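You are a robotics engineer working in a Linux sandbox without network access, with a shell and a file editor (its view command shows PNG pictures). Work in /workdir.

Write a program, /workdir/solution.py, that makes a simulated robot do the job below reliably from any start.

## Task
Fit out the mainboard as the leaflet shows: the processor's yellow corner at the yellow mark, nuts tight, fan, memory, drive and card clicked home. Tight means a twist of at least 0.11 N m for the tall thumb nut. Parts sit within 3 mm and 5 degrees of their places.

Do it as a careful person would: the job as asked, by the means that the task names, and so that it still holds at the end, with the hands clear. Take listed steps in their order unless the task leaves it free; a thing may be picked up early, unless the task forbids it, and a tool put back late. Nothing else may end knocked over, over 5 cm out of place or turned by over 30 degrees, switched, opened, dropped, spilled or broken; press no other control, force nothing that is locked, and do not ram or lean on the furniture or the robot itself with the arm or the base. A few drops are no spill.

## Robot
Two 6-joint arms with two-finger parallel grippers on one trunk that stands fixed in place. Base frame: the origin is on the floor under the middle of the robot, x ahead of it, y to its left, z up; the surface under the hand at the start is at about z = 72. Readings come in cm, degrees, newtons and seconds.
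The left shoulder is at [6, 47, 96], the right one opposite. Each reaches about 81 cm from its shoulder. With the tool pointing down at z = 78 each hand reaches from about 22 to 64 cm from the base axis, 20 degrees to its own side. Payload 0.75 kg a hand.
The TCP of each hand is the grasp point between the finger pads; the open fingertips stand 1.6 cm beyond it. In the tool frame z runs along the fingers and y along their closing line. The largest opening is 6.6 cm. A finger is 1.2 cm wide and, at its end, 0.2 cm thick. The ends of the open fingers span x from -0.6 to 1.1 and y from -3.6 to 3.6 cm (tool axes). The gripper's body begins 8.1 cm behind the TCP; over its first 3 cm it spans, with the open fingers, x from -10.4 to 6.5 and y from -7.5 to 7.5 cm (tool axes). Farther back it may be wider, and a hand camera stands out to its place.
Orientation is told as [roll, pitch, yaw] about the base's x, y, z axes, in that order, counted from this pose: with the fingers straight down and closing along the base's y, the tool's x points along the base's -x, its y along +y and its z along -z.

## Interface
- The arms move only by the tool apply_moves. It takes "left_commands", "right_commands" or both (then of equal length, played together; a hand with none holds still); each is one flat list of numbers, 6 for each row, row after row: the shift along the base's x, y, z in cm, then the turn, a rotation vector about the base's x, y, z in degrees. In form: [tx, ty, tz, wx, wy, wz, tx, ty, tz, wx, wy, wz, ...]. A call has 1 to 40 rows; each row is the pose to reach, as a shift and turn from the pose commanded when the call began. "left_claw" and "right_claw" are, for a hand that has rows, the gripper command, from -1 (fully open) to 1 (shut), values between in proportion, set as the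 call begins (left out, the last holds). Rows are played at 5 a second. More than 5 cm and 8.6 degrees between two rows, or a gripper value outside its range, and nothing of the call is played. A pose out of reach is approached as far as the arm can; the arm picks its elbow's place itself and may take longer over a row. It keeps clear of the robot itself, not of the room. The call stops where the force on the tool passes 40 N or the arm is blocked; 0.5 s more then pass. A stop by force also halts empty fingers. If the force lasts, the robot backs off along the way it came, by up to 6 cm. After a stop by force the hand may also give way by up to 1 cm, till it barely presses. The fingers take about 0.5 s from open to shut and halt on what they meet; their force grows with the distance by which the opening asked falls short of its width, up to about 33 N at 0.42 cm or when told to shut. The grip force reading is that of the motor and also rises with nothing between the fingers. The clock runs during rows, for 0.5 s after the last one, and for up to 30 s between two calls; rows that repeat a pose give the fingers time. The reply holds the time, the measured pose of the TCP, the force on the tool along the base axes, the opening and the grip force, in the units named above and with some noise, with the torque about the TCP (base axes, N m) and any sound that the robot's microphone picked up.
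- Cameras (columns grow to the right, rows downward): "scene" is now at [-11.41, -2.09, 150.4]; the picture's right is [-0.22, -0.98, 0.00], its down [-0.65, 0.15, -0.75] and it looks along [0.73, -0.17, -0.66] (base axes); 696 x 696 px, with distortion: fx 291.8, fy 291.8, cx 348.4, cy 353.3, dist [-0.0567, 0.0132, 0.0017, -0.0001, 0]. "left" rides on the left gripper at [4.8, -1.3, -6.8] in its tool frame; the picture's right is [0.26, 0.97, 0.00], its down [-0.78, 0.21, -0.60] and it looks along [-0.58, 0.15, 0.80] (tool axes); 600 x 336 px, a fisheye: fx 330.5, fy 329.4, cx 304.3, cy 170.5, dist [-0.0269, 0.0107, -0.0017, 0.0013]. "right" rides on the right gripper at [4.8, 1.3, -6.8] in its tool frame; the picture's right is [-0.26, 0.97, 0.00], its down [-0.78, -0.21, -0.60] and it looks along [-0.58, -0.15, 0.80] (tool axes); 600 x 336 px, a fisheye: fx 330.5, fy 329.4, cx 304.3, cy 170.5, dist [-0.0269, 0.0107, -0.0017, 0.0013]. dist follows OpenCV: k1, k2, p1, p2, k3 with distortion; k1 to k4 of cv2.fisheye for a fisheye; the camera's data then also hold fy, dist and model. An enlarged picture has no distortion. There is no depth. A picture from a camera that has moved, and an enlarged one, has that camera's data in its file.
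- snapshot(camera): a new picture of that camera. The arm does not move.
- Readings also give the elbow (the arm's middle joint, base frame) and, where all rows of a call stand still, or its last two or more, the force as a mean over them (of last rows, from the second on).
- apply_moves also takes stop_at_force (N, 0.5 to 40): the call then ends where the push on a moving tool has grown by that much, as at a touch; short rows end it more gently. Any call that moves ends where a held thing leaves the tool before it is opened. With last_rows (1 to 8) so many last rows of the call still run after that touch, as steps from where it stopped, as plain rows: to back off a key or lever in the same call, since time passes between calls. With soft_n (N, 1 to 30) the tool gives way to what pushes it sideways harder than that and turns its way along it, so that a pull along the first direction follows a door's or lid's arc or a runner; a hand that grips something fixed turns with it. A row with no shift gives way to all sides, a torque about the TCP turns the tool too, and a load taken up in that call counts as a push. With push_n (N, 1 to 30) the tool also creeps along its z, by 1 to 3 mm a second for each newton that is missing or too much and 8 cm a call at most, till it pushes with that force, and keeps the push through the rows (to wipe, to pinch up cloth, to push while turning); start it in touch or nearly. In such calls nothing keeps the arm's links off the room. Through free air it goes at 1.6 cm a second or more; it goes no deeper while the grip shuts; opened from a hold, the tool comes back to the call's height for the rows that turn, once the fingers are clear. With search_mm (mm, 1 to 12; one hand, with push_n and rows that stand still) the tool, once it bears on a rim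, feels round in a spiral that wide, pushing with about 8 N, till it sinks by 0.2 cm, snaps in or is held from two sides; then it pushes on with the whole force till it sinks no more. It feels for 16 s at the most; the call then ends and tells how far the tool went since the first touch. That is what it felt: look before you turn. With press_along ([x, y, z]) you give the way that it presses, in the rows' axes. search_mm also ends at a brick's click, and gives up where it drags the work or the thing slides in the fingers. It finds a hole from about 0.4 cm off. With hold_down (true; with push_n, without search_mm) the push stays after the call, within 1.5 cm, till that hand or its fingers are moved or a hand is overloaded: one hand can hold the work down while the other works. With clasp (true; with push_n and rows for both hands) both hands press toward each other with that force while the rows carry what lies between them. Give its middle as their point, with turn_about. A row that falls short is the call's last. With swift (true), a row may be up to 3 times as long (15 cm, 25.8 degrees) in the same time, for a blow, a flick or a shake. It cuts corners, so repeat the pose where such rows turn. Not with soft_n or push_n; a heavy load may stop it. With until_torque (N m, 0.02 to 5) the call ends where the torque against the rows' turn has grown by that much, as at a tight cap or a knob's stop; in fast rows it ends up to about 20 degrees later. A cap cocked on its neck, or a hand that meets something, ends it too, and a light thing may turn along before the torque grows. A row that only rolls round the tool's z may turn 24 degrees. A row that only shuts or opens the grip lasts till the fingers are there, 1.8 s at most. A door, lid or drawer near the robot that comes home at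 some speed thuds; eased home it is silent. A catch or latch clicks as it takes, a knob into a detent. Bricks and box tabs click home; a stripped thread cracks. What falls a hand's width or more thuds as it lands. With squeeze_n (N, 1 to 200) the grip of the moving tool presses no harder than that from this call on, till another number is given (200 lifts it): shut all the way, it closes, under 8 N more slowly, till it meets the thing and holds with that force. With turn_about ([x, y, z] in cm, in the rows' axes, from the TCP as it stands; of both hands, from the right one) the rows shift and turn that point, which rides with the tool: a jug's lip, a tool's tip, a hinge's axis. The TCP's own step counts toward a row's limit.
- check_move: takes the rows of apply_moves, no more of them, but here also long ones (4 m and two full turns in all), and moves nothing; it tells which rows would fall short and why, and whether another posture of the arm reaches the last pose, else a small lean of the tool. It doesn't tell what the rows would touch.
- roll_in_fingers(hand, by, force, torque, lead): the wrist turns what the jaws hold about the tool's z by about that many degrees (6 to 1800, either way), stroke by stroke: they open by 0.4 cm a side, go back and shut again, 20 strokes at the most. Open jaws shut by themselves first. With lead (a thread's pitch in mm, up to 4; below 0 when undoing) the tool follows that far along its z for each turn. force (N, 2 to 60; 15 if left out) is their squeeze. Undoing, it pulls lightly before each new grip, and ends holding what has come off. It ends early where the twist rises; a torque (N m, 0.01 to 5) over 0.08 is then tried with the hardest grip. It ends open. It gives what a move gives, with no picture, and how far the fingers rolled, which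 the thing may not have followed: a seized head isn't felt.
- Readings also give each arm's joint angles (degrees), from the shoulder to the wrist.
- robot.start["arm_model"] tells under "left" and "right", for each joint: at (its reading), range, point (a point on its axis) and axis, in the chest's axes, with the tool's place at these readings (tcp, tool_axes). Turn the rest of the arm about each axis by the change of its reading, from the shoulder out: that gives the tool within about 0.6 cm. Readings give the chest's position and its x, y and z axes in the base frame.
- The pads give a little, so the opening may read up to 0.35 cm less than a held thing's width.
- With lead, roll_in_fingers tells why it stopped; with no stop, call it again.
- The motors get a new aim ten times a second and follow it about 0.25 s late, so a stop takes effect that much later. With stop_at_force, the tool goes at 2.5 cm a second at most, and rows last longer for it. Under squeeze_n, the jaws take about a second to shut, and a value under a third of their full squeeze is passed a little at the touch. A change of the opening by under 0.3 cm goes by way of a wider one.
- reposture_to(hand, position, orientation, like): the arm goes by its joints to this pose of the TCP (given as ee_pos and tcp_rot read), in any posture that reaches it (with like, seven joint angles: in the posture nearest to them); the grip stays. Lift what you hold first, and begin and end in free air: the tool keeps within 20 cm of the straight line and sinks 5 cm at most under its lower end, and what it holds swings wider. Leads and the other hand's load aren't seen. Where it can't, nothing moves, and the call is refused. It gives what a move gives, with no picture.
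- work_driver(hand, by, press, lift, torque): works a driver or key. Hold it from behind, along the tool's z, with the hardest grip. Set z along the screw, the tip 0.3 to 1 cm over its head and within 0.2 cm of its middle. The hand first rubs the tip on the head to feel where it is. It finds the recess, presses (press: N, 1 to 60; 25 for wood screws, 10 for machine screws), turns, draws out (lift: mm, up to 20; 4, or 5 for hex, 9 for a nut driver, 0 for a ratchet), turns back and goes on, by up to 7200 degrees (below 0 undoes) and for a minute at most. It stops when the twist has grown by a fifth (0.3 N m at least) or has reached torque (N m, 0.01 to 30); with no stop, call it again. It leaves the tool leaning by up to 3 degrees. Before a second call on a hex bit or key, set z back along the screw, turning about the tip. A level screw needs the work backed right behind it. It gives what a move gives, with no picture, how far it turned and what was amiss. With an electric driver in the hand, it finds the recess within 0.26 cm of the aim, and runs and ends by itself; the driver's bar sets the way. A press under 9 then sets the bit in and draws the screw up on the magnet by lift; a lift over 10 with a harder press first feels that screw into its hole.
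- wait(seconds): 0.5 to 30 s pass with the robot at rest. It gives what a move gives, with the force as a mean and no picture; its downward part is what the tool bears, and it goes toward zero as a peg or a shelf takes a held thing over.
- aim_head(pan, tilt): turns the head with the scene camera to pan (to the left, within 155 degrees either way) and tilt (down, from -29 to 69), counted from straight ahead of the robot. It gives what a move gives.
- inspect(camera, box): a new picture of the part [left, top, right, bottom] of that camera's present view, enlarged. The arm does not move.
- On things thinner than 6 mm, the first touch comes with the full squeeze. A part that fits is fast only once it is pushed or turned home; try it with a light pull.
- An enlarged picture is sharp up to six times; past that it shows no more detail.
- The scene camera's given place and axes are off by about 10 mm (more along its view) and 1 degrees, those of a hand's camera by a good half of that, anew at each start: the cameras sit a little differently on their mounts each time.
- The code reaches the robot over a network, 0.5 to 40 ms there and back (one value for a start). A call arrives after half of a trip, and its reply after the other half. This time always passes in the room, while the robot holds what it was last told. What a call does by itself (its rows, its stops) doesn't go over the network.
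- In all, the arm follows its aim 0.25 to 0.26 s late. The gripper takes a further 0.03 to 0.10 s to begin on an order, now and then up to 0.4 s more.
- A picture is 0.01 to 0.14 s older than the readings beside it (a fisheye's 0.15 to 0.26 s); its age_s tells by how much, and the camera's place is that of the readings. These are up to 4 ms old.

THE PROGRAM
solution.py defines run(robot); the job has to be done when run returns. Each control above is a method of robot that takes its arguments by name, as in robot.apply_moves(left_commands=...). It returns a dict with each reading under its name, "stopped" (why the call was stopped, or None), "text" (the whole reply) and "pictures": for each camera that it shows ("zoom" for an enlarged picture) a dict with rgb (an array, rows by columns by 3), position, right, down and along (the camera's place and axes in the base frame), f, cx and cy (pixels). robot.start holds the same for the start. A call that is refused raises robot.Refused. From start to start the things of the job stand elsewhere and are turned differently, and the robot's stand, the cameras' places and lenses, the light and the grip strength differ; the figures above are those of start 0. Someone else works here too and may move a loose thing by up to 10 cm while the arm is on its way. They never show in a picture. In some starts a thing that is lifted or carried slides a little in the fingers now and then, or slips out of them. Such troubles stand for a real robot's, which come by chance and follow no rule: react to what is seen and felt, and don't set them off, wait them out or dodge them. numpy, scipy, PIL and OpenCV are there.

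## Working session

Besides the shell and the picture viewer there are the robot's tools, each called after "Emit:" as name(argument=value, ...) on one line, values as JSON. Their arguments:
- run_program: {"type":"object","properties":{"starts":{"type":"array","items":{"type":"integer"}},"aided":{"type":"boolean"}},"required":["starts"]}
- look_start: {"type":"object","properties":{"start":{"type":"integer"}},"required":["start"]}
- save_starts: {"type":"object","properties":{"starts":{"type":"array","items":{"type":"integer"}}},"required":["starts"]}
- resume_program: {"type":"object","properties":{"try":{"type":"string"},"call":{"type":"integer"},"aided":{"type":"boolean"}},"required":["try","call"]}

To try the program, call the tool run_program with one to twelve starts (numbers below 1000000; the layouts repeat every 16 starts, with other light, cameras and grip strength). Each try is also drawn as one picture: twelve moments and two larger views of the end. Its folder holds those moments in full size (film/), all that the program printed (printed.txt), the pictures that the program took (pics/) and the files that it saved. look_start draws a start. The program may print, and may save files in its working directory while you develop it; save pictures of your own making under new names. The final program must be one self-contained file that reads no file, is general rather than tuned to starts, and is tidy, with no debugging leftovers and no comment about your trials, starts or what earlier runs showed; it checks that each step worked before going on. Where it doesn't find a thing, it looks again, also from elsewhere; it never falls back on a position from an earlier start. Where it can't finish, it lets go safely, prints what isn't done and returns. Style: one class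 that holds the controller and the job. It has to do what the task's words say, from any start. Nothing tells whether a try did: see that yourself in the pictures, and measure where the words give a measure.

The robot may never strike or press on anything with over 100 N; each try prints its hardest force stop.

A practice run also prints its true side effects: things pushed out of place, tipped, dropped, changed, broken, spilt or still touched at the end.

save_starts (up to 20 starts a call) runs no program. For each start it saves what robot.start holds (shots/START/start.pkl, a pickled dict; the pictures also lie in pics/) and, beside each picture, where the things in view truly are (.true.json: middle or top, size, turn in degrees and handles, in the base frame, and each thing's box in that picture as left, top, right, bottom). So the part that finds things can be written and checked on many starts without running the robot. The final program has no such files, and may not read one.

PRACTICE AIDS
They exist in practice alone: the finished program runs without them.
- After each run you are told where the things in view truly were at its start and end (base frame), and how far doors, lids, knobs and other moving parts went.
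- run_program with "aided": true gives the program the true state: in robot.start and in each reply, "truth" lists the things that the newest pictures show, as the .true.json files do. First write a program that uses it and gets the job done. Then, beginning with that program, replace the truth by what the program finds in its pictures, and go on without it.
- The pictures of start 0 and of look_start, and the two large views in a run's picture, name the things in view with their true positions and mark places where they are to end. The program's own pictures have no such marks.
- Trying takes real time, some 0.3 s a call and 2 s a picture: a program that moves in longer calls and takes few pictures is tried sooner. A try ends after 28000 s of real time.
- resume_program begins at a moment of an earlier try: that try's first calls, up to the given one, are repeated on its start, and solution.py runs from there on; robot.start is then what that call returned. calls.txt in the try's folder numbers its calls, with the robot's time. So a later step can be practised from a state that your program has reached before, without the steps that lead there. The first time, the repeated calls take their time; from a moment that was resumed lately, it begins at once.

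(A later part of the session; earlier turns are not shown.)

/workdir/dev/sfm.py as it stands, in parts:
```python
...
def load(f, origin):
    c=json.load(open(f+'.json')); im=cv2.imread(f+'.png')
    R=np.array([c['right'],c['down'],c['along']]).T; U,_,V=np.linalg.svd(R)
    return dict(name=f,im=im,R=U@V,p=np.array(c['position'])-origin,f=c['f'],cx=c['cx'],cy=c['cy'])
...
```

```bash
cd /workdir; grep -h -A4 "went since" runs/0[3-4]*/log.txt | grep -v "follow\|learn\|took over" | cut -c1-200; echo; grep -v "learn" runs/043_start47/log.txt | sed -n '/^\[276 /,/^\[301 /p' | cut -c1-220
```

```text
[494 922s] apply_moves ['the right tool went since the first touch: [0.0, -1.24, -1.55]', 'stopped in row 3 (right hand): it sank and bears again, or is held from two sides; the commanded pose is now 
[497 924s] sight nut True [(0.63, 0.2), (0.65, 0.27)] 266 [-0.02  0.02  0.2   1.13 -0.05  0.24]
[497 924s] sits [ 1.07 -0.75 -1.75  2.74 -2.89 -0.26]
--
[508 942s] apply_moves ['the right tool went since the first touch: [0.21, -0.11, -1.38]', 'stopped in row 3 (right hand): it sank and bears again, or is held from two sides; the commanded pose is now
[511 944s] sight nut True [(0.68, 0.28), (0.68, 0.28)] 214 [ 0.03 -0.01 -0.01 -0.2  -0.38  0.01]
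[511 944s] sits [ 0.95  0.34 -1.78  1.88 -2.79 -0.01]
--
[522 977s] apply_moves ['the right tool went since the first touch: [-0.11, 0.16, -0.23]']
[525 979s] sight nut True [(0.68, 0.21), (0.72, 0.23)] 246 [ 0.11  0.44  0.17  7.33 -2.26  0.66]
[525 979s] sits [ 1.03  1.25 -1.65 10.21 -5.   -0.05]
--
[553 1088s] apply_moves ['the right tool went since the first touch: [-0.05, -0.09, -0.38]']
[556 1090s] sight nut True [(0.75, 0.04), (0.74, 0.03)] 260 [ 0.16  0.06  0.27  0.95 -2.29  0.08]
[556 1090s] sits [ 0.89  0.25 -0.41  1.95 -4.29 -0.36]
--
[567 1124s] apply_moves ['the right tool went since the first touch: [0.11, -0.07, -0.39]']
[570 1125s] sight nut True [(0.73, 0.03), (0.73, 0.04)] 273 [ 0.03 -0.    0.15 -0.16  0.72  0.18]
[570 1125s] sits [ 0.83  0.11 -0.48  0.55 -1.81 -2.39]
--
[698 1370s] apply_moves ['the left tool went since the first touch: [-0.26, 0.2, -0.98]', 'stopped in row 3 (left hand): it sank and bears again, or is held from two sides; the commanded pose is now t
[701 1371s] sight nut True [(0.54, 0.02), (0.76, 0.03)] 255 [-0.47  0.3   0.46  5.64  8.36 -0.14]
[701 1371s] sits [-0.04 -0.08 -0.03  3.8   6.09  0.26]
--
[758 1518s] apply_moves ['the left tool went since the first touch: [0.05, -0.05, -0.29]']
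[761 1520s] sight nut False [(0.74, 0.11), (0.73, 0.11)] 253 [-0.03  0.08  0.27  1.88  0.8   0.33]
[761 1520s] sits [ 0.73 -0.64 -0.33 -0.3  -0.92 -0.93]
[761 1520s] MISHAP the nut doesn't go home
--
[41 99s] apply_moves ['the right tool went since the first touch: [-0.4, 0.84, 0.03]']
[44 100s] sight processor True [(0.9, 0.24), (0.9, 0.24)] 595 [ 0.   -0.01  0.01 -1.3  -0.16 -0.41]
[44 100s] sits [-0.26  1.04  0.25  0.24 -1.13 -0.87]
--
[58 132s] apply_moves ['the right tool went since the first touch: [-0.63, 0.67, 0.0]']
[61 133s] sight processor True [(0.92, 0.25), (0.92, 0.25)] 595 [ 0.   -0.   -0.01 -1.83 -0.3  -0.15]
[61 133s] sits [-0.22  1.08  0.27 -0.2  -1.73 -0.21]
--
[73 158s] apply_moves ['the right tool went since the first touch: [-0.13, 0.93, 0.02]']
[76 160s] sight processor True [(0.92, 0.27), (0.92, 0.26)] 595 [ 0.   -0.01 -0.   -1.06 -0.42 -0.25]
[76 160s] sits [ 0.02  1.04  0.29  0.46 -1.36 -0.45]
--
[625 1261s] apply_moves ['the right tool went since the first touch: [-0.13, -0.07, -0.28]', 'heard: snap', 'stopped in row 3 (right hand): it sank and bears again, or is held from two sides; the comm
[628 1264s] apply_moves ['heard: pop']

[276 557s] sight nut False [(0.67, 0.12), (0.68, 0.11)] 337 [-0.04 -0.03  0.01  0.14  0.86 -0.6 ]
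[277 564s]     follow 0 23 miss [-0.08 -0.14  0.25] dq [ 0.1  -0.03 -0.45  0.15  0.51 -0.13] [ 1.  1.  1. -1. -1.  1.] lag [-1.    0.03 -0.1  -0.36  1.    0.48  2.27]
[278 564s] SLID [ 0.01  0.07  0.    0.   -0.    0.17] [-0.63  0.05  0.    0.    0.    2.15]
[278 564s] sight nut True [(0.76, 0.26), (0.75, 0.25)] 335 [-0.04  0.03  0.01 -0.12 -0.15 -0.22]
[279 567s]     follow 1 2 miss [ 0.06 -0.16  0.01] dq [ 0.04  0.27 -0.45  0.04 -0.08  0.11] [-0.6  1.  -1.  -0.2 -1.   1. ] lag [-1.19  0.32 -0.1  -0.31  0.98  0.42  2.18]
[280 567s] sight nut True [(0.73, 0.25), (0.73, 0.25)] 341 [ 0.01  0.   -0.    0.12 -0.01 -0.31]
[281 569s]     follow 1 2 miss [ 0.06  0.06 -0.16] dq [ 0.03  0.14  0.05 -0.48 -0.16  0.47] [-0.1  1.   1.  -1.  -1.   1. ] lag [-1.26  0.29  0.22 -0.25  0.97  0.41  2.05]
[282 571s]     follow 1 2 miss [-0.23  0.1  -0.88] dq [ 0.04  0.4   0.75  0.16 -0.68  0.05] [-0.2 -1.  -1.   1.   1.  -1. ] lag [-1.32  0.21  0.2  -0.18  1.01  0.44  2.02]
[283 573s]     follow 1 1 miss [-0.07 -0.01 -0.02] dq [ 0.03 -0.16  0.36  0.04 -0.26 -0.03] [-0.5  1.  -1.  -1.  -1.   0.3] lag [-1.28  0.1   0.18 -0.09  1.02  0.48  1.99]
[283 573s] settled [0.07 0.01 0.02 0.05 0.01 0.07]
[283 573s] checkpoint lined
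[284 575s] down 1 [-0.14  0.26 -0.59  0.85  0.33 -0.29] [-16.3, 18.9, 5.7]
[286 576s] SLID [-0.02 -0.01 -0.   -0.    0.   -0.2 ] [-0.63  0.03 -0.    0.    0.    2.03]
[286 576s] sight nut True [(0.76, 0.3), (0.76, 0.3)] 339 [-0.01  0.02  0.    0.25  0.03 -0.5 ]
[286 576s] sits [ 0.12 -0.33  0.62 -0.65 -0.34 -0.53]
[286 576s] sits [ 0.12 -0.33  0.62 -0.65 -0.34 -0.53]
[286 576s] MISHAP the nut doesn't go home
[287 578s] took over [ 0.01 -0.02 -0.04  0.    0.28  0.  ]
[288 580s]     follow 1 4 miss [-0.1   0.12 -0.97] dq [-0.02  0.67  0.35  0.05 -0.49  0.12] [-0. -1. -1.  1.  1. -1.] lag [-1.49  0.02  0.16  0.03  1.18  0.5   1.95]
[289 581s] took over [-0.   -0.44 -0.02 -0.2   0.02  0.  ]
[290 583s]     follow 0 5 miss [-0.11  0.02  0.12] dq [-0.05 -0.39  0.51  0.48 -0.15 -0.4 ] [ 0.7  1.   1.  -1.  -1.   1. ] lag [-1.45 -0.04  0.11  0.05  1.2   0.47  1.97]
[291 583s] sight nut True [(0.77, 0.28), (0.77, 0.28)] 338 [ 0.01  0.   -0.    0.09 -0.08 -0.36]
[292 586s]     follow 1 2 miss [ 0.02 -0.13  0.02] dq [ 0.07  0.33 -0.71 -0.01  0.39  0.39] [ 0.9  1.  -1.  -1.  -1.   1. ] lag [-1.48  0.03  0.11  0.01  1.19  0.45  1.97]
[293 586s] sight nut True [(0.73, 0.26), (0.73, 0.26)] 340 [ 0.01 -0.   -0.    0.08  0.01 -0.47]
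[294 589s]     follow 1 1 miss [ 0.03  0.02 -0.09] dq [-0.01  0.25 -0.38 -0.08  0.32  0.25] [ 0.1  1.   1.  -1.  -1.   1. ] lag [-1.55  0.15  0.13 -0.09  1.16  0.5   1.98]
[294 589s] settled [-0.03 -0.02  0.09 -0.08 -0.15 -0.23]
[294 589s] checkpoint lined
[295 591s] down 1 [-0.05  0.07  0.01  0.19  0.4   0.37] [9.1, -9.5, 10.3]
[297 592s] SLID [-0.05 -0.    0.   -0.    0.    0.17] [-0.68  0.02  0.    0.    0.    2.21]
[297 592s] sight nut True [(0.74, 0.33), (0.74, 0.33)] 325 [ 0.    0.   -0.01  0.35  0.06 -0.26]
[297 592s] sits [-0.09  0.03  0.03  0.37 -0.35 -0.32]
[297 592s] sits [-0.09  0.03  0.03  0.37 -0.35 -0.32]
[300 597s]     follow 1 3 miss [-0.11  0.03 -0.15] dq [-0.02 -0.03  0.26  0.36 -0.03 -0.3 ] [ 0.3 -1.  -1.   1.   1.  -1. ] lag [-1.53  0.07  0.01 -0.07  1.15  0.52  2.  ]
[301 597s] sight nut True [(0.74, 0.3), (0.75, 0.31)] 410 [ 0.06 -0.05 -0.05  0.23  0.02  0.78]
```

```bash
cd /workdir; grep -v "learn\|stance [642][08] " runs/043_start49/log.txt | sed -n '/^\[444 /,$p' | grep -v "follow" | cut -c1-200 | awk '!/stroke/ || (NR%1==0)' | cut -c1-190 | grep -v "check \|took over" | sed -n '1,400p' | grep -v "stroke 55\|stroke 78" | cut -c1-175 | sed -n '14,190p'
```

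```text
[477 894s] PLAN nut left 1.8 pitch -15 0 skew 0.0 True False
[480 903s] sight nut False [(0.73, 0.24), (0.71, 0.23)] 223 [ 0.06 -0.19 -0.14  0.49  0.08  0.16]
[482 906s] sight nut False [(0.65, 0.31), (0.66, 0.31)] 411 [-0.04  0.05  0.12  0.15  0.4   0.73]
[484 910s] at grasp [ 0.01 -0.01  0.06 -0.07 -0.07  0.  ]
[485 911s] gap 1.47 32.1
[487 913s] sight nut False [(0.66, 0.14), (0.66, 0.15)] 372 [ 0.07 -0.02 -0.   -0.29 -0.75  0.01]
[489 919s] sight nut True [(0.67, 0.09), (0.67, 0.09)] 365 [-0.05 -0.02 -0.16 -0.78  0.31 -0.01]
[491 922s] sight nut True [(0.7, 0.09), (0.7, 0.09)] 374 [ 0.    0.    0.    0.01 -0.03 -0.45]
[494 928s] settled [ 0.    0.08  0.01  0.19 -0.    0.19]
[494 928s] checkpoint lined
[495 930s] down 1 [ 0.   -0.03  0.09  0.02  0.09 -0.07] [-9.6, 11.7, 5.8]
[497 931s] sight nut True [(0.67, 0.13), (0.67, 0.13)] 366 [-0.03  0.02 -0.    0.26  0.4  -0.23]
[497 931s] sits [ 0.01 -0.02 -0.04  0.24  0.36 -0.14]
[497 931s] sits [ 0.01 -0.02 -0.04  0.24  0.36 -0.14]
[501 936s] sight nut True [(0.7, 0.15), (0.7, 0.15)] 413 [-0.01  0.01 -0.01  0.19  0.09  2.59]
[501 936s] sits [ 0.   -0.01 -0.04  0.42  0.45  2.46]
[501 936s] checkpoint screw
[501 936s] stance 161 right [225   6 180] 4.0 [50. 55. 52. -2. 66.  5.]
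[511 964s] stroke 287 twist 0.022 astray [ 0.36 -0.1   0.26] [ 0.03 -0.02  0.08] [ 0.   -0.01  0.  ] tilt 3 1.53 10.0 
[514 972s] stroke 287 twist -0.044 astray [ 0.11  0.19 -0.03] [0.03 0.06 0.38] [ 0.02 -0.03  0.  ] tilt 3 1.53 9.2 
[518 981s] stroke 287 twist 0.023 astray [ 0.19  0.28 -0.23] [ 0.   -0.03  0.15] [ 0.02 -0.02  0.  ] tilt 2 1.55 7.7 
[521 989s] stroke 287 twist 0.078 astray [ 0.11  0.12 -0.16] [ 0.01 -0.08  0.21] [ 0.02 -0.03  0.  ] tilt 2 1.56 8.2 
[524 996s] stroke 287 twist 0.007 astray [ 0.03  0.08 -0.16] [ 0.01 -0.    0.27] [ 0.03 -0.03  0.  ] tilt 2 1.53 8.6 
[527 1004s] stroke 287 twist 0.088 astray [ 0.11  0.13 -0.12] [0.02 0.02 0.25] [ 0.02 -0.03  0.  ] tilt 2 1.52 9.0 
[531 1013s] stroke 287 twist 0.103 astray [ 0.01 -0.01 -0.38] [-0.36  1.09  0.74] [ 0.02 -0.02  0.  ] tilt 3 0.7 2.2 
[531 1013s] MISHAP the fingers slid off the nut
[532 1014s] reposture_to ['stopped (right hand): the held thing left the tool; the commanded pose is now the measured one']
[536 1023s] SLID [ 0.01 -0.06 -0.   -0.    0.   -0.53] [ 0.16 -0.05 -0.    0.    0.   -0.39]
[536 1023s] sight nut True [(0.57, 0.02), (0.58, 0.02)] 371 [ 0.06  0.03 -0.23  0.35  0.71 -0.87]
[536 1023s] screw 571 [0]
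[536 1023s] stance 161 right [225   6 180] 2.4 [50. 54. 53. -2. 66.  5.]
[546 1042s] apply_moves ['stopped in row 12 (right hand): the held thing left the tool; the commanded pose is now the measured one']
[547 1043s] MISHAP the hand was stopped
[552 1052s] SLID [ 0.03  0.12  0.   -0.   -0.   -0.18] [ 0.21  0.16 -0.    0.    0.   -0.49]
[552 1052s] sight nut True [(0.55, 0.01), (0.55, 0.01)] 364 [ 0.07  0.05 -0.26 -0.63  0.63 -0.66]
[552 1052s] screw 571 [0]
[552 1052s] stance 161 right [225   6 180] 2.3 [50. 53. 55. -1. 64.  4.]
[558 1065s] stroke 287 twist 0.004 astray [-0.04  0.1   0.08] [ 0.02 -0.17 -0.01] [ 0.   -0.01  0.  ] tilt 4 1.59 9.2 
[561 1073s] apply_moves ['stopped in row 12 (right hand): the held thing left the tool; the commanded pose is now the measured one']
[562 1074s] reposture_to ['stopped (right hand): the held thing left the tool; the commanded pose is now the measured one']
[562 1074s] MISHAP the hand was stopped
[567 1084s] SLID [ 0.11  0.18  0.   -0.    0.   -1.27] [ 0.33  0.3  -0.    0.    0.   -1.66]
[567 1084s] sight nut True [(0.56, 0.02), (0.56, 0.02)] 353 [ 0.05  0.03 -0.19  0.02  0.68  0.04]
[567 1084s] screw 286 [0]
[567 1084s] stance 161 right [225   6 180] 2.2 [50. 53. 56. -2. 64.  3.]
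[569 1087s] SLID [ 0.04  0.04 -0.    0.    0.    0.22] [ 0.38  0.34 -0.    0.    0.   -1.44]
[573 1096s] stroke 287 twist 0.038 astray [0.02 0.12 0.12] [-0.01 -0.16 -0.23] [-0.    0.01  0.  ] tilt 3 1.54 8.6 
[575 1100s] screw 0 [0]
[577 1102s] SLID [ 0.05  0.05 -0.   -0.   -0.    0.12] [ 0.43  0.39 -0.    0.    0.   -1.32]
[581 1109s] stroke 37 twist 0.101 astray [-0.09 -0.04 -0.09] [-0.02 -0.01  0.06] [0.02 0.   0.  ] tilt 0 1.48 31.8 
[584 1114s] stroke 37 twist 0.148 astray [-0.02  0.    0.01] [ 0.02  0.01 -0.02] [0.02 0.01 0.  ] tilt 0 1.49 31.6 
[587 1118s] stroke 37 twist 0.071 astray [ 0.02 -0.04  0.17] [-0.01 -0.   -0.17] [ 0.01 -0.    0.  ] tilt 0 1.49 31.8 
[590 1123s] stroke 37 twist 0.143 astray [-0.07  0.04  0.08] [-0.06 -0.07 -0.11] [0.02 0.   0.  ] tilt 0 1.49 31.7 
[593 1128s] stroke 37 twist 0.087 astray [-0.04 -0.04 -0.03] [-0.   -0.01 -0.03] [0.01 0.01 0.  ] tilt 0 1.51 31.7 
[596 1133s] stroke 37 twist 0.14 astray [-0.1  -0.04 -0.03] [-0.02  0.01 -0.02] [0.03 0.01 0.  ] tilt 0 1.49 32.5 
[599 1138s] stroke 37 twist 0.114 astray [-0.04  0.07  0.09] [-0.02 -0.01 -0.06] [0.03 0.01 0.  ] tilt 0 1.46 32.1 
[602 1143s] stroke 37 twist 0.045 astray [-0.    0.06  0.03] [-0.02 -0.03 -0.04] [0.02 0.01 0.  ] tilt 0 1.47 31.6 
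[605 1147s] stroke 37 twist -0.01 astray [-0.22 -0.06 -0.15] [0.03 0.06 0.03] [0.02 0.01 0.  ] tilt 0 1.46 31.8 
[608 1152s] stroke 37 twist 0.127 astray [-0.09  0.    0.02] [-0.01  0.01 -0.02] [0.03 0.01 0.  ] tilt 0 1.51 32.1 
[611 1157s] stroke 37 twist 0.123 astray [-0.09 -0.02  0.02] [-0.05  0.01 -0.1 ] [0.04 0.01 0.  ] tilt 0 1.49 31.4 
[613 1160s] screw 0 [0.   0.07]
[619 1170s] stroke 37 twist 0.179 astray [ 0.05 -0.02  0.09] [-0.02 -0.15 -0.07] [0.02 0.   0.  ] tilt 0 1.49 32.2 
[622 1175s] stroke 37 twist 0.187 astray [ 0.03 -0.06  0.16] [-0.01 -0.06 -0.09] [ 0.02 -0.01  0.  ] tilt 0 1.48 31.8 
[625 1180s] stroke 37 twist 0.176 astray [-0.04  0.06  0.12] [-0.03 -0.08 -0.04] [ 0.02 -0.01  0.  ] tilt 0 1.48 31.8 
[628 1185s] stroke 37 twist 0.161 astray [-0.04 -0.08 -0.04] [ 0.01 -0.07  0.03] [ 0.01 -0.01  0.  ] tilt 0 1.47 32.2 
[631 1190s] stroke 37 twist 0.108 astray [-0.1  -0.16 -0.15] [ 0.01 -0.05  0.06] [ 0.01 -0.01  0.  ] tilt 0 1.44 32.2 
[633 1193s] screw 0 [0.   0.07 0.16]
[633 1193s] checkpoint nut
[633 1193s] PLAN nut left 5.7 pitch -20 0 skew 0.0 False False
[636 1204s] sight nut False [(0.58, 0.06), (0.62, 0.05)] 180 [ 2.27  0.59 -1.35  2.42 -8.49  2.7 ]
[636 1204s] PLAN nut left 8.4 pitch 25 0 skew 0.0 False False
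[638 1211s] sight nut False [(0.42, 0.07), (0.56, 0.15)] 203 [ -1.27  -0.1   -0.62  -3.02  14.86 -10.86]
[638 1211s] PLAN nut left 5.0 pitch -35 0 skew 0.0 True False
[640 1218s] sight nut False [(0.42, 0.1), (0.43, 0.1)] 214 [ 0.03 -0.29  0.21  4.3   6.36 -1.95]
[640 1218s] PLAN nut left 4.9 pitch -35 0 skew 0.0 True False
[642 1221s] sight nut False [(0.45, 0.13), (0.49, 0.18)] 221 [-0.58  0.34  0.3   9.65  7.   -3.1 ]
[642 1221s] PLAN nut left 5.0 pitch -35 0 skew 0.0 True False
[644 1225s] sight nut False [(0.51, 0.15), (0.52, 0.16)] 191 [-0.18  0.4  -0.39  3.62 -1.84  0.02]
[646 1228s] sight nut False [(0.28, 0.09), (0.32, 0.07)] 312 [ 0.32  0.86 -0.56  8.05 -4.43 -1.09]
[646 1228s] MISHAP the nut isn't where it was
[653 1235s] search nut [-3.  29.   1.2] 1 0.19
[653 1235s] search nut [-3.  29.   1.2] 1 0.41
[653 1235s] found [-11.24  34.99   1.97] [-46.08  80.58  47.32]
[653 1235s] PLAN nut left 6.8 pitch -40 0 skew 0.0 True False
[655 1247s] sight nut False [(0.67, 0.19), (0.67, 0.27)] 192 [-0.06 -0.23 -0.35 -0.67  0.32 -0.  ]
[657 1250s] sight nut False [(0.65, 0.2), (0.65, 0.23)] 387 [ 0.15  0.16  0.31 -1.19  0.32  0.16]
[658 1252s] at grasp [-0.02 -0.   -0.09 -0.1   0.13  0.1 ]
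[659 1253s] gap 1.46 31.7
[661 1256s] sight nut False [(0.68, 0.2), (0.69, 0.21)] 365 [-0.02  0.01  0.02  0.28  0.    0.05]
[663 1264s] SLID [-0.09  0.11  0.    0.    0.    0.01] [ 0.36  0.43 -0.    0.    0.   -1.23]
[663 1264s] sight nut True [(0.65, 0.16), (0.65, 0.16)] 365 [ 0.04 -0.08 -0.09 -1.8  -0.98 -0.05]
[665 1267s] sight nut True [(0.66, 0.19), (0.66, 0.19)] 373 [ 0.01 -0.   -0.    0.03 -0.01 -0.37]
[666 1270s] settled [0.04 0.04 0.1  0.17 0.06 0.16]
[666 1270s] checkpoint lined
[667 1271s] down 1 [-0.04  0.14 -0.67  0.49  0.31  0.23] [-6.7, 9.4, 7.7]
[669 1272s] sight nut True [(0.67, 0.18), (0.67, 0.18)] 364 [-0.07  0.1   0.01  1.45  0.87 -0.22]
[669 1272s] sits [-0.08  0.05  0.63  1.23  0.73 -0.5 ]
[669 1272s] sits [-0.08  0.05  0.63  1.23  0.73 -0.5 ]
[669 1272s] MISHAP the nut doesn't go home
[674 1280s] sight nut True [(0.68, 0.15), (0.68, 0.16)] 366 [ 0.11 -0.18 -0.   -2.75 -1.75  0.01]
[676 1282s] sight nut True [(0.65, 0.17), (0.66, 0.17)] 369 [ 0.01 -0.01 -0.01  0.09  0.1  -0.41]
[680 1291s] settled [ 0.01  0.    0.12 -0.11 -0.08 -0.04]
[680 1291s] checkpoint lined
[681 1293s] down 1 [-0.03  0.03 -0.05  0.24  0.2   0.02] [1.2, -0.7, 8.1]
[683 1294s] sight nut True [(0.66, 0.19), (0.66, 0.19)] 364 [-0.06  0.1   0.02  0.97  0.56 -0.19]
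[683 1294s] sits [-0.07  0.12  0.12  0.8   0.38 -0.4 ]
[683 1294s] sits [-0.07  0.12  0.12  0.8   0.38 -0.4 ]
[687 1299s] sight nut True [(0.66, 0.2), (0.67, 0.2)] 399 [ 0.04 -0.04 -0.04 -0.17 -0.1   0.66]
[687 1299s] sits [-0.03  0.09  0.08  0.59  0.38  0.32]
[687 1299s] checkpoint screw
[687 1299s] stance 161 right [ 0  0 48] 2.9 [44. 45. 71. -1. 62. -6.]
[694 1322s] stroke 321 twist 0.033 astray [0.03 0.24 0.19] [-0.05 -0.19 -0.21] [ 0.   -0.01  0.  ] tilt 0 1.53 8.6 
[697 1330s] stroke 321 twist -0.013 astray [-0.01  0.1   0.16] [ 0.   -0.02 -0.14] [ 0.01 -0.    0.  ] tilt 0 1.54 8.8 
[700 1339s] stroke 321 twist -0.006 astray [0.15 0.17 0.16] [-0.02 -0.08 -0.13] [ 0.01 -0.01  0.  ] tilt 0 1.51 7.8 
[703 1347s] stroke 321 twist 0.033 astray [-0.02  0.04  0.09] [ 0.04  0.12 -0.07] [ 0.02 -0.01  0.  ] tilt 0 1.54 8.6 
[706 1356s] stroke 321 twist 0.013 astray [-0.13  0.05  0.03] [-0.   -0.01 -0.02] [ 0.01 -0.01  0.  ] tilt 0 1.54 8.6 
[709 1364s] stroke 321 twist 0.015 astray [-0.06  0.17  0.02] [ 0.   -0.    0.06] [ 0.01 -0.01  0.  ] tilt 0 1.53 9.1 
[712 1373s] stroke 321 twist -0.015 astray [ 0.07  0.18 -0.07] [ 0.01 -0.03  0.09] [ 0.01 -0.02  0.  ] tilt 0 1.58 9.6 
[715 1381s] stroke 321 twist 0.026 astray [ 0.04  0.17 -0.06] [ 0.01 -0.01  0.1 ] [ 0.01 -0.01  0.  ] tilt 0 1.56 9.5 
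[717 1384s] screw 0 [0]
[726 1403s] stroke 36 twist 0.15 astray [0.09 0.06 0.06] [-0.05 -0.03 -0.06] [-0.  0.  0.] tilt 0 1.47 31.9 
[729 1408s] stroke 36 twist 0.162 astray [0.08 0.17 0.05] [-0.23 -0.11 -0.08] [-0. -0.  0.] tilt 0 1.46 32.3 
[734 1416s] stroke 36 twist 0.137 astray [0.24 0.22 0.21] [-0.    0.01  0.09] [ 0.01 -0.    0.  ] tilt 0 1.47 31.7 
[737 1421s] stroke 36 twist 0.102 astray [ 0.13  0.13 -0.  ] [-0.09 -0.02 -0.  ] [0.01 0.   0.  ] tilt 0 1.46 32.1 
[740 1426s] stroke 36 twist 0.067 astray [0.09 0.04 0.04] [-0.02 -0.03 -0.06] [-0.    0.01  0.  ] tilt 0 1.47 32.2 
[743 1431s] stroke 36 twist 0.04 astray [0.15 0.15 0.11] [-0.16 -0.08 -0.09] [-0.  0.  0.] tilt 0 1.5 31.9 
[748 1439s] stroke 36 twist 0.089 astray [0.28 0.17 0.22] [0.1  0.04 0.09] [-0.01  0.01  0.  ] tilt 0 1.45 31.9 
[751 1444s] stroke 36 twist 0.032 astray [0.07 0.08 0.06] [-0.15 -0.09 -0.04] [-0.01  0.    0.  ] tilt 0 1.46 32.1 
[754 1449s] stroke 36 twist 0.076 astray [0.15 0.13 0.05] [-0.15 -0.06 -0.07] [-0.02  0.01  0.  ] tilt 0 1.48 32.0 
[757 1454s] stroke 36 twist 0.016 astray [0.14 0.11 0.09] [-0.12 -0.08 -0.09] [-0.02  0.01  0.  ] tilt 0 1.46 31.8 
[760 1458s] stroke 36 twist 0.041 astray [0.13 0.14 0.03] [-0.14 -0.07 -0.09] [-0.02  0.01  0.  ] tilt 0 1.46 31.4 
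[762 1462s] screw 620 [0.   0.04]
[762 1462s] stance 161 right [ 0  0 48] 1.4 [44. 45. 71. -1. 62. -6.]
[768 1474s] stroke 310 twist 0.123 astray [0.05 0.09 0.03] [0.04 0.62 0.08] [ 0.01 -0.02  0.  ] tilt 0 1.22 10.0 
[768 1474s] MISHAP the fingers slid off the nut
[773 1484s] sight nut False [(0.73, 0.21), (0.72, 0.21)] 386 [-0.12 -0.2  -0.08  0.01  0.48  0.74]
[773 1484s] screw 310 [0.   0.04]
[773 1484s] stance 161 right [ 0  0 48] 1.4 [44. 45. 71. -1. 62. -5.]
[775 1487s] SLID [ 0.14  0.2   0.    0.   -0.    0.33] [ 0.59  0.59  0.    0.    0.   -0.87]
[779 1497s] stroke 310 twist 0.022 astray [ 0.08  0.11 -0.15] [ 0.01 -0.09  0.13] [ 0.01 -0.01  0.  ] tilt 0 1.54 8.0 
[781 1500s] screw 0 [0.   0.04]
[789 1516s] stroke 36 twist 0.067 astray [-0.    0.01 -0.  ] [-0.03  0.06  0.01] [-0.03  0.01  0.  ] tilt 0 1.46 31.4 
[792 1521s] stroke 36 twist 0.123 astray [ 0.12  0.02 -0.02] [-0.06  0.01  0.01] [-0.04  0.04  0.  ] tilt 0 1.49 32.1 
[795 1526s] stroke 36 twist 0.1 astray [0.14 0.1  0.09] [-0.15 -0.01 -0.1 ] [-0.03  0.04  0.  ] tilt 0 1.49 31.7 
[798 1531s] stroke 36 twist 0.111 astray [ 0.07  0.01 -0.03] [-0.05 -0.01 -0.01] [-0.03  0.05  0.  ] tilt 0 1.5 32.1 
[801 1536s] stroke 36 twist 0.096 astray [ 0.11 -0.    0.08] [-0.1   0.   -0.07] [-0.05  0.05  0.  ] tilt 0 1.46 31.9 
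[804 1540s] stroke 36 twist 0.123 astray [0.16 0.05 0.11] [-0.08  0.   -0.09] [-0.04  0.06  0.  ] tilt 0 1.46 32.1 
[807 1545s] stroke 36 twist 0.161 astray [ 0.03  0.08 -0.07] [0.   0.05 0.  ] [-0.04  0.06  0.  ] tilt 0 1.48 31.7 
[809 1549s] screw 0 [0.   0.04 0.12]
[809 1549s] checkpoint fan
[809 1549s] PLAN fan left 6.7 pitch 35 0 skew 0.0 True False
[812 1561s] sight fan False [(0.97, 0.53), (0.97, 0.55)] 622 [-0.02 -0.06  0.05 -0.12  0.15  0.11]
[814 1564s] sight fan False [(0.96, 0.55), (0.96, 0.55)] 948 [-0.01 -0.04  0.02  0.03  0.03  0.03]
[815 1566s] at grasp [-0.07 -0.08 -0.1  -0.05  0.13 -0.26]
[816 1568s] gap 4.9 32.1
[818 1570s] sight fan False [(0.95, 0.49), (0.95, 0.49)] 948 [ 0.04 -0.01  0.04  0.14 -0.15 -0.36]
[821 1584s] SLID [ 0.12 -0.1  -0.    0.   -0.    0.25] [ 0.7   0.59  0.    0.    0.   -0.64]
[821 1584s] sight fan True [(0.92, 0.23), (0.92, 0.23)] 948 [ 0.   -0.   -0.   -0.07 -0.05  0.05]
[824 1589s] sight fan True [(0.92, 0.2), (0.92, 0.2)] 948 [-0.    0.    0.   -0.    0.05 -0.01]
[831 1603s] settled [-0.05  0.04 -0.02 -0.05 -0.02  0.02]
[831 1603s] checkpoint lined
[832 1605s] down 1 [-0.12 -0.03 -0.01  0.37  0.16 -0.28] [4.1, -2.5, 4.2]
[833 1607s] apply_moves ['heard: snap']
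[833 1607s] down 8 [-0.02 -0.04  0.07  0.1   0.05 -0.02] [8.0, -7.6, 4.2]
[834 1608s] apply_moves ['heard: pop']
[837 1611s] sight fan True [(0.94, 0.26), (0.94, 0.26)] 950 [-0.14  0.12 -0.22  0.63  1.58  0.  ]
[837 1611s] sits [0.08 0.1  0.12 0.18 1.18 0.2 ]
[837 1611s] checkpoint stick
[837 1611s] PLAN stick right 0.8 pitch 0 0 skew 0.0 True False
[840 1622s] sight stick False [(0.89, 0.28), (0.87, 0.12)] 603 [-0.25 -0.    0.02 -0.2   0.97  0.33]
[842 1625s] sight stick False [(0.8, 0.22), (0.68, 0.26)] 1063 [ 0.3   0.02  0.05  0.18 -2.43 -0.21]
[843 1628s] at grasp [ 0.01 -0.04  0.04 -0.09 -0.23  0.17]
[844 1629s] gap 0.58 32.0
[846 1631s] sight stick False [(0.8, 0.23), (0.8, 0.23)] 943 [ 0.    0.    0.01 -0.07  0.24 -0.03]
[848 1636s] sight stick True [(0.8, 0.3), (0.8, 0.3)] 927 [-0.01  0.04  0.    0.63  0.04 -0.11]
[850 1639s] sight stick True [(0.79, 0.29), (0.79, 0.29)] 928 [-0.    0.03  0.    0.41  0.01 -0.06]
[853 1646s] settled [ 0.    0.1  -0.06  0.13  0.09 -0.19]
```

```bash
cd /workdir; grep -H "heard" runs/*/log.txt | grep -v "snap'\]" | cut -c1-170; echo; grep -c "heard: snap" runs/*/log.txt | grep -v ":0"; grep -v "learn" runs/043_start49/log.txt | sed -n '/^\[853 /,$p' | cut -c1-220 | head -70
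```

```text
runs/043_start32/log.txt:[625 1261s] apply_moves ['the right tool went since the first touch: [-0.13, -0.07, -0.28]', 'heard: snap', 'stopped in row 3 (right hand): it sa
runs/043_start32/log.txt:[628 1264s] apply_moves ['heard: pop']
runs/043_start49/log.txt:[834 1608s] apply_moves ['heard: pop']

runs/025_start3/log.txt:1
runs/026_start3/log.txt:3
runs/031_start3/log.txt:5
runs/040_start33/log.txt:1
runs/041_start34/log.txt:1
runs/043_start32/log.txt:4
runs/043_start49/log.txt:2
[853 1646s]     follow 1 1 miss [-0.01 -0.09  0.06] dq [-0.01 -0.16  0.18 -0.18 -0.02 -0.11] [ 0.1  1.   1.  -1.  -1.   1. ] lag [-0.93 -0.25 -0.02  0.17  1.16  0.31  3.96]
[853 1646s] settled [ 0.    0.1  -0.06  0.13  0.09 -0.19]
[853 1646s] checkpoint lined
[854 1648s] apply_moves ['heard: snap']
[854 1648s] down 1 [ 0.07 -0.1   0.02  0.09  0.01  0.08] [-9.9, -7.6, 5.4]
[857 1652s]     follow 1 4 miss [-0.02 -0.06 -0.14] dq [-0.07  0.24 -0.14  0.08  0.2  -0.13] [ 0.5 -1.  -1.   0.1  1.   0.3] lag [-1.01 -0.2  -0.02  0.1   1.2   0.29  3.94]
[858 1652s] sight stick True [(0.8, 0.22), (0.8, 0.22)] 1049 [ 0.   -0.06  0.12 -0.71  0.02  0.02]
[858 1652s] sits [-0.08  0.03  0.11 -0.92  0.16 -0.06]
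[858 1652s] checkpoint stick
[858 1652s] PLAN stick right 1.3 pitch -5 0 skew 0.0 True False
[859 1658s]     follow 0 18 miss [0.09 0.02 0.12] dq [-0.05 -0.19 -0.03  0.02 -0.03  0.18] [-1.  1.  1. -1. -1.  1.] lag [-0.91 -0.19 -0.03  0.12  1.22  0.29  3.99]
[860 1658s] sight stick False [(0.82, 0.21), (0.69, 0.19)] 749 [-0.12  0.05 -0.05 -0.87 -1.87  0.53]
[861 1661s]     follow 1 3 miss [0.11 0.12 0.06] dq [ 0.05  0.09 -0.37  0.11  0.28 -0.15] [ 1.  1.  1. -1. -1.  1.] lag [-0.97  0.06 -0.11 -0.07  1.21  0.31  4.1 ]
[862 1661s] sight stick False [(0.81, 0.33), (0.82, 0.34)] 1051 [-0.01  0.12  0.17  1.    0.46 -0.06]
[863 1664s]     follow 1 3 miss [-0.1   0.04 -0.  ] dq [ 0.01 -0.05  0.08  0.36  0.01 -0.5 ] [-1.  1.  1.  1. -1. -1.] lag [-0.95  0.03 -0.28 -0.08  1.21  0.31  4.07]
[863 1664s] at grasp [ 0.09 -0.03  0.   -0.14 -0.18 -0.2 ]
[864 1665s] gap 0.58 32.0
[865 1667s]     follow 1 4 miss [ 0.03 -0.09  0.3 ] dq [-0.05 -0.69  0.29 -0.28  0.03 -0.02] [ 0.1 -1.  -1.   1.   1.  -1. ] lag [-0.63 -0.1  -0.17 -0.09  0.99  0.37  4.11]
[866 1667s] sight stick False [(0.75, 0.28), (0.75, 0.28)] 877 [ 0.02 -0.09 -0.02 -0.13 -0.15 -0.1 ]
[867 1673s]     follow 0 18 miss [ 0.01 -0.17 -0.04] dq [-0.07 -0.21  0.49 -0.28 -0.43  0.2 ] [-1.  1.  1. -1. -1.  1.] lag [-0.53 -0.35 -0.02  0.13  1.01  0.35  4.1 ]
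[868 1673s] sight stick True [(0.79, 0.37), (0.79, 0.37)] 723 [-0.03 -0.   -0.41 -0.35  0.32  0.09]
[869 1676s]     follow 1 1 miss [ 0.07  0.05 -0.09] dq [-0.01  0.19 -0.15 -0.01 -0.11  0.29] [ 0.1  1.   1.   1.  -1.  -1. ] lag [-0.65 -0.25 -0.01  0.21  0.99  0.36  4.03]
[870 1676s] sight stick True [(0.81, 0.38), (0.82, 0.38)] 715 [ 0.02 -0.02 -0.01 -0.22 -0.12 -0.06]
[871 1679s]     follow 1 1 miss [-0.09 -0.01  0.04] dq [ 0.02 -0.05 -0.    0.1   0.26  0.14] [-1.   0.3  1.   1.  -1.  -1. ] lag [-0.64 -0.25 -0.05  0.1   0.99  0.36  4.11]
[872 1681s]     follow 1 1 miss [-0.02 -0.03 -0.29] dq [ 0.03  0.39 -0.09 -0.13 -0.04 -0.  ] [-0.2 -1.  -1.  -0.7  1.  -1. ] lag [-0.82 -0.21 -0.05  0.11  1.11  0.33  4.14]
[873 1683s]     follow 1 1 miss [ 0.02 -0.02 -0.08] dq [ 0.03  0.22 -0.24 -0.19  0.24  0.34] [-0.2  1.   1.   1.  -1.   0.6] lag [-0.88 -0.15 -0.05  0.05  1.07  0.36  4.17]
[873 1683s] settled [-0.02  0.03  0.08  0.24 -0.08  0.21]
[873 1683s] checkpoint lined
[874 1685s] down 1 [-0.05 -0.07 -0.31 -0.09  0.2  -0.1 ] [-5.6, -3.1, 11.1]
[875 1686s] down 8 [-0.02 -0.03 -0.29 -0.17  0.21 -0.03] [4.1, 3.9, 19.9]
[876 1688s] down 15 [ 0.02  0.02 -0.27  0.08  0.05 -0.11] [1.1, 0.0, 23.3]
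[877 1691s] down 22 [ 0.05  0.05 -0.17  0.11  0.09 -0.17] [3.2, 2.7, 27.1]
[877 1691s] MISHAP the stick doesn't go home
[878 1692s] took over [-0.03 -0.77  0.03  0.06 -0.02  0.  ]
[879 1692s] took over [ 0.04 -0.07 -0.01 -0.02  0.12  0.1 ]
[880 1695s]     follow 1 4 miss [ 0.08  0.1  -0.18] dq [ 0.02  0.37 -0.29  0.07 -0.1  -0.18] [ 0.1 -1.  -1.   1.   1.  -1. ] lag [-1.01 -0.06 -0.08  0.08  1.14  0.31  4.13]
[881 1697s]     follow 0 5 miss [ 0.15 -0.04  0.1 ] dq [-0.12 -0.02 -0.18 -0.07  0.05 -0.08] [-1.  1.  1. -1. -1.  1.] lag [-1.01 -0.04 -0.07  0.08  1.14  0.32  4.13]
[882 1697s] sight stick True [(0.82, 0.34), (0.81, 0.34)] 736 [ 0.1   0.04  0.08  0.63 -1.94 -0.05]
[883 1700s]     follow 1 2 miss [ 0.   -0.21 -0.02] dq [-0.17 -0.    0.04 -0.07  0.26 -0.3 ] [-1.  1. -1.  1.  1. -1.] lag [-1.02 -0.06 -0.05 -0.    1.15  0.32  4.  ]
[884 1700s] sight stick True [(0.78, 0.33), (0.78, 0.33)] 746 [ 0.   -0.03  0.   -0.54  0.    0.02]
[885 1703s]     follow 1 1 miss [-0.    0.01  0.08] dq [ 0.02 -0.   -0.18 -0.01  0.31 -0.03] [ 0.2  1.   1.   1.  -1.  -0.7] lag [-1.03 -0.02 -0.05 -0.09  1.15  0.34  3.92]
[885 1703s] settled [ 0.01 -0.01 -0.08  0.09 -0.1  -0.04]
[885 1703s] checkpoint lined
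[886 1705s] down 1 [-0.12 -0.04 -0.32 -0.17  0.26 -0.13] [-0.6, 0.5, 12.4]
[887 1707s] down 8 [ 0.   -0.02 -0.3  -0.09  0.12 -0.02] [0.7, 0.5, 19.9]
[888 1709s] down 15 [ 0.06  0.01 -0.21 -0.21  0.14 -0.05] [4.1, 4.9, 26.1]
[889 1711s] down 22 [ 0.    0.01 -0.14 -0.1   0.11 -0.07] [4.8, 4.5, 28.3]
[889 1711s] MISHAP the stick doesn't go home
[889 1711s] Traceback (most recent call last):
  File "fitter", line 922, in install
  File "fitter", line 915, in advance
  File "fitter", line 740, in put
RuntimeError: the stick doesn't go home

During handling of the above exception, another exception occurred:

Traceback (most recent call last):
  File "fitter", line 966, in run
  File "fitter", line 949, in fit_out
  File "fitter", line 929, in install
AssertionError

[892 1714s] took over [ 0.02 -0.06 -0.01 -0.02  0.11  0.1 ]
[893 1719s]     follow 0 19 miss [0.16 0.05 0.16] dq [-0.14 -0.17 -0.2   0.21  0.11 -0.1 ] [-1.  1.  1. -1. -1.  1.] lag [-0.94  0.09 -0.15 -0.15  1.16  0.35  3.97]
[894 1722s] down 1 [-0.1  -0.01  0.07 -0.19  0.54 -0.05] [4.8, 0.8, 6.2]
[897 1726s]     follow 1 3 miss [0.23 0.01 0.31] dq [-0.07 -0.52 -0.03 -0.29 -0.04  0.22] [ 0.8 -1.  -1.   1.   1.  -1. ] lag [-0.62  0.11  0.04 -0.12  1.04  0.35  4.08]
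[899 1730s] wall 07:13:11
```

```bash
cd /workdir; export OMP_NUM_THREADS=1 OPENBLAS_NUM_THREADS=1; cat > dev/t60.py <<'E'
import pickle, sys, re, numpy as np
from scipy.spatial.transform import Rotation
np.set_printoptions(precision=2, suppress=True, linewidth=200)
run, lo, hi = sys.argv[1], int(sys.argv[2]), int(sys.argv[3])
L = pickle.load(open(f'/workdir/runs/{run}/log.pkl','rb'))
first = int(sys.argv[4]) if len(sys.argv) > 4 else 0
DOWN=np.diag([-1.,1,-1])
for n in range(lo, hi):
    name,k,r = L[n-1-first]
    if name!='apply_moves': print(n,name); continue
    s='left' if 'left_commands' in k else 'right'
    R=Rotation.from_euler('xyz', r[s+'_tcp_rot'], degrees=True).as_matrix()@DOWN
    F=np.array(r[s+'_force']); T=np.array(r[s+'_wrist_torque'])
    print(n, len(k[s+'_commands'])//6, 'claw %.2f'%k[s+'_claw'], 'gap', r[s+'_finger_gap'], 'F tool', R.T@F, 'T tool', R.T@T, 'pos', np.array(r[s+'_ee_pos']), 'q6', r[s+'_joint angles'][6], r['stopped'] or '')
E
python dev/t60.py 043_start49 722 762; python - <<'E'
import pickle
L=pickle.load(open('/workdir/runs/043_start49/log.pkl','rb'))
for n in (832,833,834,835,836): print(n, L[n-1][0], {k:(v if 'commands' not in k else [round(x,2) for x in v[-6:]]) for k,v in L[n-1][1].items()}); print('   ', {k:v for k,v in L[n-1][2].items() if k.startswith('left') and 'elbow' not in k})
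E
```

```text
722 7 claw 0.30 gap 2.27 F tool [-6.81 -0.16  2.58] T tool [ 0.07 -0.08 -0.01] pos [ 44.59 -10.36  81.62] q6 -2.9 
723 6 claw 0.30 gap 2.27 F tool [-3.95 -0.24  2.11] T tool [-0.05  0.13  0.04] pos [ 44.38 -10.53  80.78] q6 -2.5 
724 5 claw 0.30 gap 2.27 F tool [-4.26 -1.25  2.34] T tool [ 0.15 -0.19 -0.01] pos [ 44.3  -10.49  80.8 ] q6 -20.5 
725 1 claw 1.00 gap 1.48 F tool [-4.32 -1.9   0.65] T tool [ 0.14 -0.15  0.01] pos [ 44.33 -10.53  80.81] q6 -20.8 
726 6 claw 1.00 gap 1.47 F tool [-13.99   2.83   0.94] T tool [-0.15  0.17 -0.18] pos [ 44.37 -10.48  80.81] q6 14.5 
727 8 claw 0.30 gap 2.24 F tool [-5.39 -1.21  1.6 ] T tool [ 0.17 -0.21  0.01] pos [ 44.31 -10.6   80.81] q6 -20.8 
728 1 claw 1.00 gap 1.45 F tool [-3.72 -2.21  0.1 ] T tool [ 0.08 -0.21  0.  ] pos [ 44.29 -10.63  80.81] q6 -20.9 
729 6 claw 1.00 gap 1.46 F tool [-6.73  1.58 -0.51] T tool [-0.21 -0.12 -0.19] pos [ 44.2  -10.56  80.79] q6 14.5 
730 8 claw 0.30 gap 2.27 F tool [-11.51  -3.59   1.96] T tool [-0.01  0.19 -0.01] pos [ 44.15 -10.65  80.65] q6 -20.7 
731 7 claw 0.30 gap 2.27 F tool [ 0.39 -0.08  1.88] T tool [-0.11  0.1  -0.02] pos [ 44.45 -10.46  81.66] q6 -20.8 
732 7 claw 0.30 gap 2.27 F tool [2.29 1.26 0.31] T tool [ 0.04 -0.25  0.  ] pos [ 44.46 -10.44  80.97] q6 -20.8 
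733 1 claw 1.00 gap 1.47 F tool [-3.65 -0.84 -0.53] T tool [ 0.09  0.22 -0.01] pos [ 44.41 -10.42  80.97] q6 -20.9 
734 6 claw 1.00 gap 1.47 F tool [-13.43   2.3   -3.39] T tool [-0.07  0.11 -0.17] pos [ 44.43 -10.44  80.96] q6 14.7 
735 8 claw 0.30 gap 2.26 F tool [-4.51 -0.9   0.81] T tool [ 0.06 -0.02 -0.02] pos [ 44.27 -10.55  80.86] q6 -20.6 
736 1 claw 1.00 gap 1.46 F tool [-4.48 -1.57  1.12] T tool [ 0.07  0.   -0.03] pos [ 44.32 -10.59  80.87] q6 -20.8 
737 6 claw 1.00 gap 1.46 F tool [-5.13  1.97 -0.03] T tool [-0.02  0.21 -0.13] pos [ 44.34 -10.47  80.87] q6 14.7 
738 8 claw 0.30 gap 2.26 F tool [1.36 0.86 1.09] T tool [ 0.14 -0.21  0.03] pos [ 44.3  -10.46  80.82] q6 -20.9 
739 1 claw 1.00 gap 1.47 F tool [1.73 0.09 0.39] T tool [ 0.07 -0.19  0.04] pos [ 44.32 -10.56  80.84] q6 -21.1 
740 6 claw 1.00 gap 1.47 F tool [-13.95   2.91  -1.48] T tool [-0.08  0.2  -0.1 ] pos [ 44.4  -10.46  80.82] q6 15.0 
741 8 claw 0.30 gap 2.24 F tool [-9.82 -3.28 -0.09] T tool [ 0.    0.23 -0.01] pos [ 44.25 -10.57  80.75] q6 -20.5 
742 1 claw 1.00 gap 1.5 F tool [-4.86 -1.94  1.26] T tool [0.01 0.02 0.09] pos [ 44.29 -10.6   80.75] q6 -20.7 
743 6 claw 1.00 gap 1.5 F tool [ 0.61 -0.    0.35] T tool [-0.21 -0.25 -0.07] pos [ 44.26 -10.52  80.78] q6 15.2 
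744 8 claw 0.30 gap 2.27 F tool [-8.42 -2.13  0.99] T tool [ 0.03  0.09 -0.  ] pos [ 44.11 -10.59  80.64] q6 -20.6 
745 7 claw 0.30 gap 2.27 F tool [-11.16  -4.01   1.78] T tool [-0.05  0.25 -0.02] pos [ 44.35 -10.44  81.44] q6 -20.8 
746 6 claw 0.30 gap 2.27 F tool [7.78 2.91 1.25] T tool [ 0.07 -0.22  0.03] pos [ 44.33 -10.51  80.96] q6 -20.8 
747 1 claw 1.00 gap 1.45 F tool [-1.39 -0.49 -0.8 ] T tool [-0.23  0.3  -0.01] pos [ 44.34 -10.51  80.97] q6 -20.8 
748 6 claw 1.00 gap 1.45 F tool [-10.18   2.57  -1.01] T tool [-0.12 -0.13 -0.12] pos [ 44.51 -10.4   80.97] q6 15.1 
749 8 claw 0.30 gap 2.28 F tool [-9.07 -2.79 -0.73] T tool [-0.03  0.26 -0.  ] pos [ 44.32 -10.51  80.8 ] q6 -20.6 
750 1 claw 1.00 gap 1.46 F tool [-10.75  -3.2   -2.01] T tool [-0.05  0.27  0.06] pos [ 44.33 -10.52  80.79] q6 -20.9 
751 6 claw 1.00 gap 1.46 F tool [-5.25  1.6  -0.44] T tool [-0.19 -0.25 -0.06] pos [ 44.27 -10.53  80.83] q6 15.4 
752 8 claw 0.30 gap 2.3 F tool [-10.26  -2.86   0.01] T tool [-0.01  0.18  0.01] pos [ 44.24 -10.55  80.81] q6 -20.5 
753 1 claw 1.00 gap 1.49 F tool [-3.78 -0.89 -0.45] T tool [0.06 0.02 0.03] pos [ 44.28 -10.59  80.79] q6 -20.7 
754 6 claw 1.00 gap 1.48 F tool [-8.36  1.4  -0.1 ] T tool [-0.15 -0.18 -0.11] pos [ 44.27 -10.5   80.8 ] q6 15.2 
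755 8 claw 0.30 gap 2.27 F tool [-9.3  -2.74  0.46] T tool [-0.05  0.22 -0.  ] pos [ 44.24 -10.52  80.77] q6 -20.5 
756 1 claw 1.00 gap 1.49 F tool [-10.66  -3.92  -0.22] T tool [-0.08  0.23 -0.  ] pos [ 44.28 -10.58  80.76] q6 -20.7 
757 6 claw 1.00 gap 1.46 F tool [-4.56  0.75 -0.86] T tool [-0.17 -0.07 -0.05] pos [ 44.29 -10.51  80.78] q6 15.4 
758 8 claw 0.30 gap 2.29 F tool [-8.89 -3.62 -0.26] T tool [-0.09  0.13  0.05] pos [ 44.26 -10.56  80.83] q6 -20.3 
759 1 claw 1.00 gap 1.46 F tool [-4.62 -2.09 -1.36] T tool [-0.08  0.2   0.06] pos [ 44.26 -10.6   80.78] q6 -20.6 
760 6 claw 1.00 gap 1.46 F tool [-4.77  1.05  0.15] T tool [-0.21 -0.17 -0.07] pos [ 44.27 -10.51  80.78] q6 15.3 
761 1 claw 0.30 gap 2.28 F tool [-9.74  3.06  1.07] T tool [0.03 0.24 0.04] pos [ 44.21 -10.59  80.72] q6 15.8 
832 apply_moves {'left_commands': [-0.28, 0.29, -2.74, 1.15, 1.18, 0.11], 'left_claw': 1.0}
    {'left_ee_pos': [47.9, -5.6, 81.18], 'left_tcp_rot': [5.5, 38.4, 98.9], 'left_force': [4.1, -2.5, 4.2], 'left_mean force': [4.54, -3.21, 4.37], 'left_wrist_torque': [0.07, 0.26, -0.16], 'left_finger_gap': 4.9, 'left_grip_force': 31.7, 'left_joint angles': [43.8, 61.3, 0.0, 45.0, 35.7, 50.5, 123.3], "left joints allow a turn about the tool's z of": [300.0, -50.0]}
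833 apply_moves {'left_commands': [-0.01, 0.32, -0.1, 0.55, -0.16, -0.15], 'left_claw': 1.0}
    {'left_ee_pos': [47.92, -5.55, 81.1], 'left_tcp_rot': [5.4, 38.5, 98.9], 'left_force': [8.0, -7.6, 4.2], 'left_mean force': [12.98, -12.26, 5.14], 'left_wrist_torque': [-0.24, 0.26, -0.17], 'left_finger_gap': 4.9, 'left_grip_force': 31.8, 'left_joint angles': [43.7, 61.2, 0.0, 45.4, 35.9, 50.2, 123.0], "left joints allow a turn about the tool's z of": [290.0, -50.0]}
834 apply_moves {'left_commands': [0.5, -0.55, 2.08, -2.2, -1.33, 0.51], 'left_claw': 1.0}
    {'left_ee_pos': [47.98, -5.65, 81.51], 'left_tcp_rot': [5.2, 38.5, 98.6], 'left_force': [-12.4, 10.4, 0.5], 'left_wrist_torque': [-0.08, -0.19, 0.11], 'left_finger_gap': 4.9, 'left_grip_force': 31.6, 'left_joint angles': [43.8, 61.1, 0.0, 44.7, 35.5, 50.8, 123.4], "left joints allow a turn about the tool's z of": [290.0, -50.0]}
835 apply_moves {'squeeze_n': 200, 'left_commands': [0.0, 0.0, 0.0, 0.0, 0.0, 0.0], 'left_claw': -0.8787878787878789}
    {'left_ee_pos': [48.06, -5.7, 81.6], 'left_tcp_rot': [4.8, 38.7, 98.5], 'left_force': [7.9, -7.3, -0.2], 'left_mean force': [1.45, -1.55, -0.44], 'left_wrist_torque': [0.19, 0.11, -0.15], 'left_finger_gap': 6.17, 'left_grip_force': 0.0, 'left_joint angles': [43.8, 61.2, 0.0, 44.6, 35.6, 50.5, 123.2], "left joints allow a turn about the tool's z of": [290.0, -50.0]}
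836 apply_moves {'left_commands': [0.0, -0.08, 2.19, -0.16, -0.37, -0.32], 'left_claw': -0.8787878787878789}
    {'left_ee_pos': [48.07, -5.67, 83.76], 'left_tcp_rot': [4.7, 38.9, 98.6], 'left_force': [-9.2, 9.2, -1.1], 'left_wrist_torque': [-0.15, -0.08, 0.12], 'left_finger_gap': 6.17, 'left_grip_force': 0.0, 'left_joint angles': [43.8, 58.9, 0.0, 44.8, 34.6, 51.9, 124.8], "left joints allow a turn about the tool's z of": [300.0, -50.0]}
```

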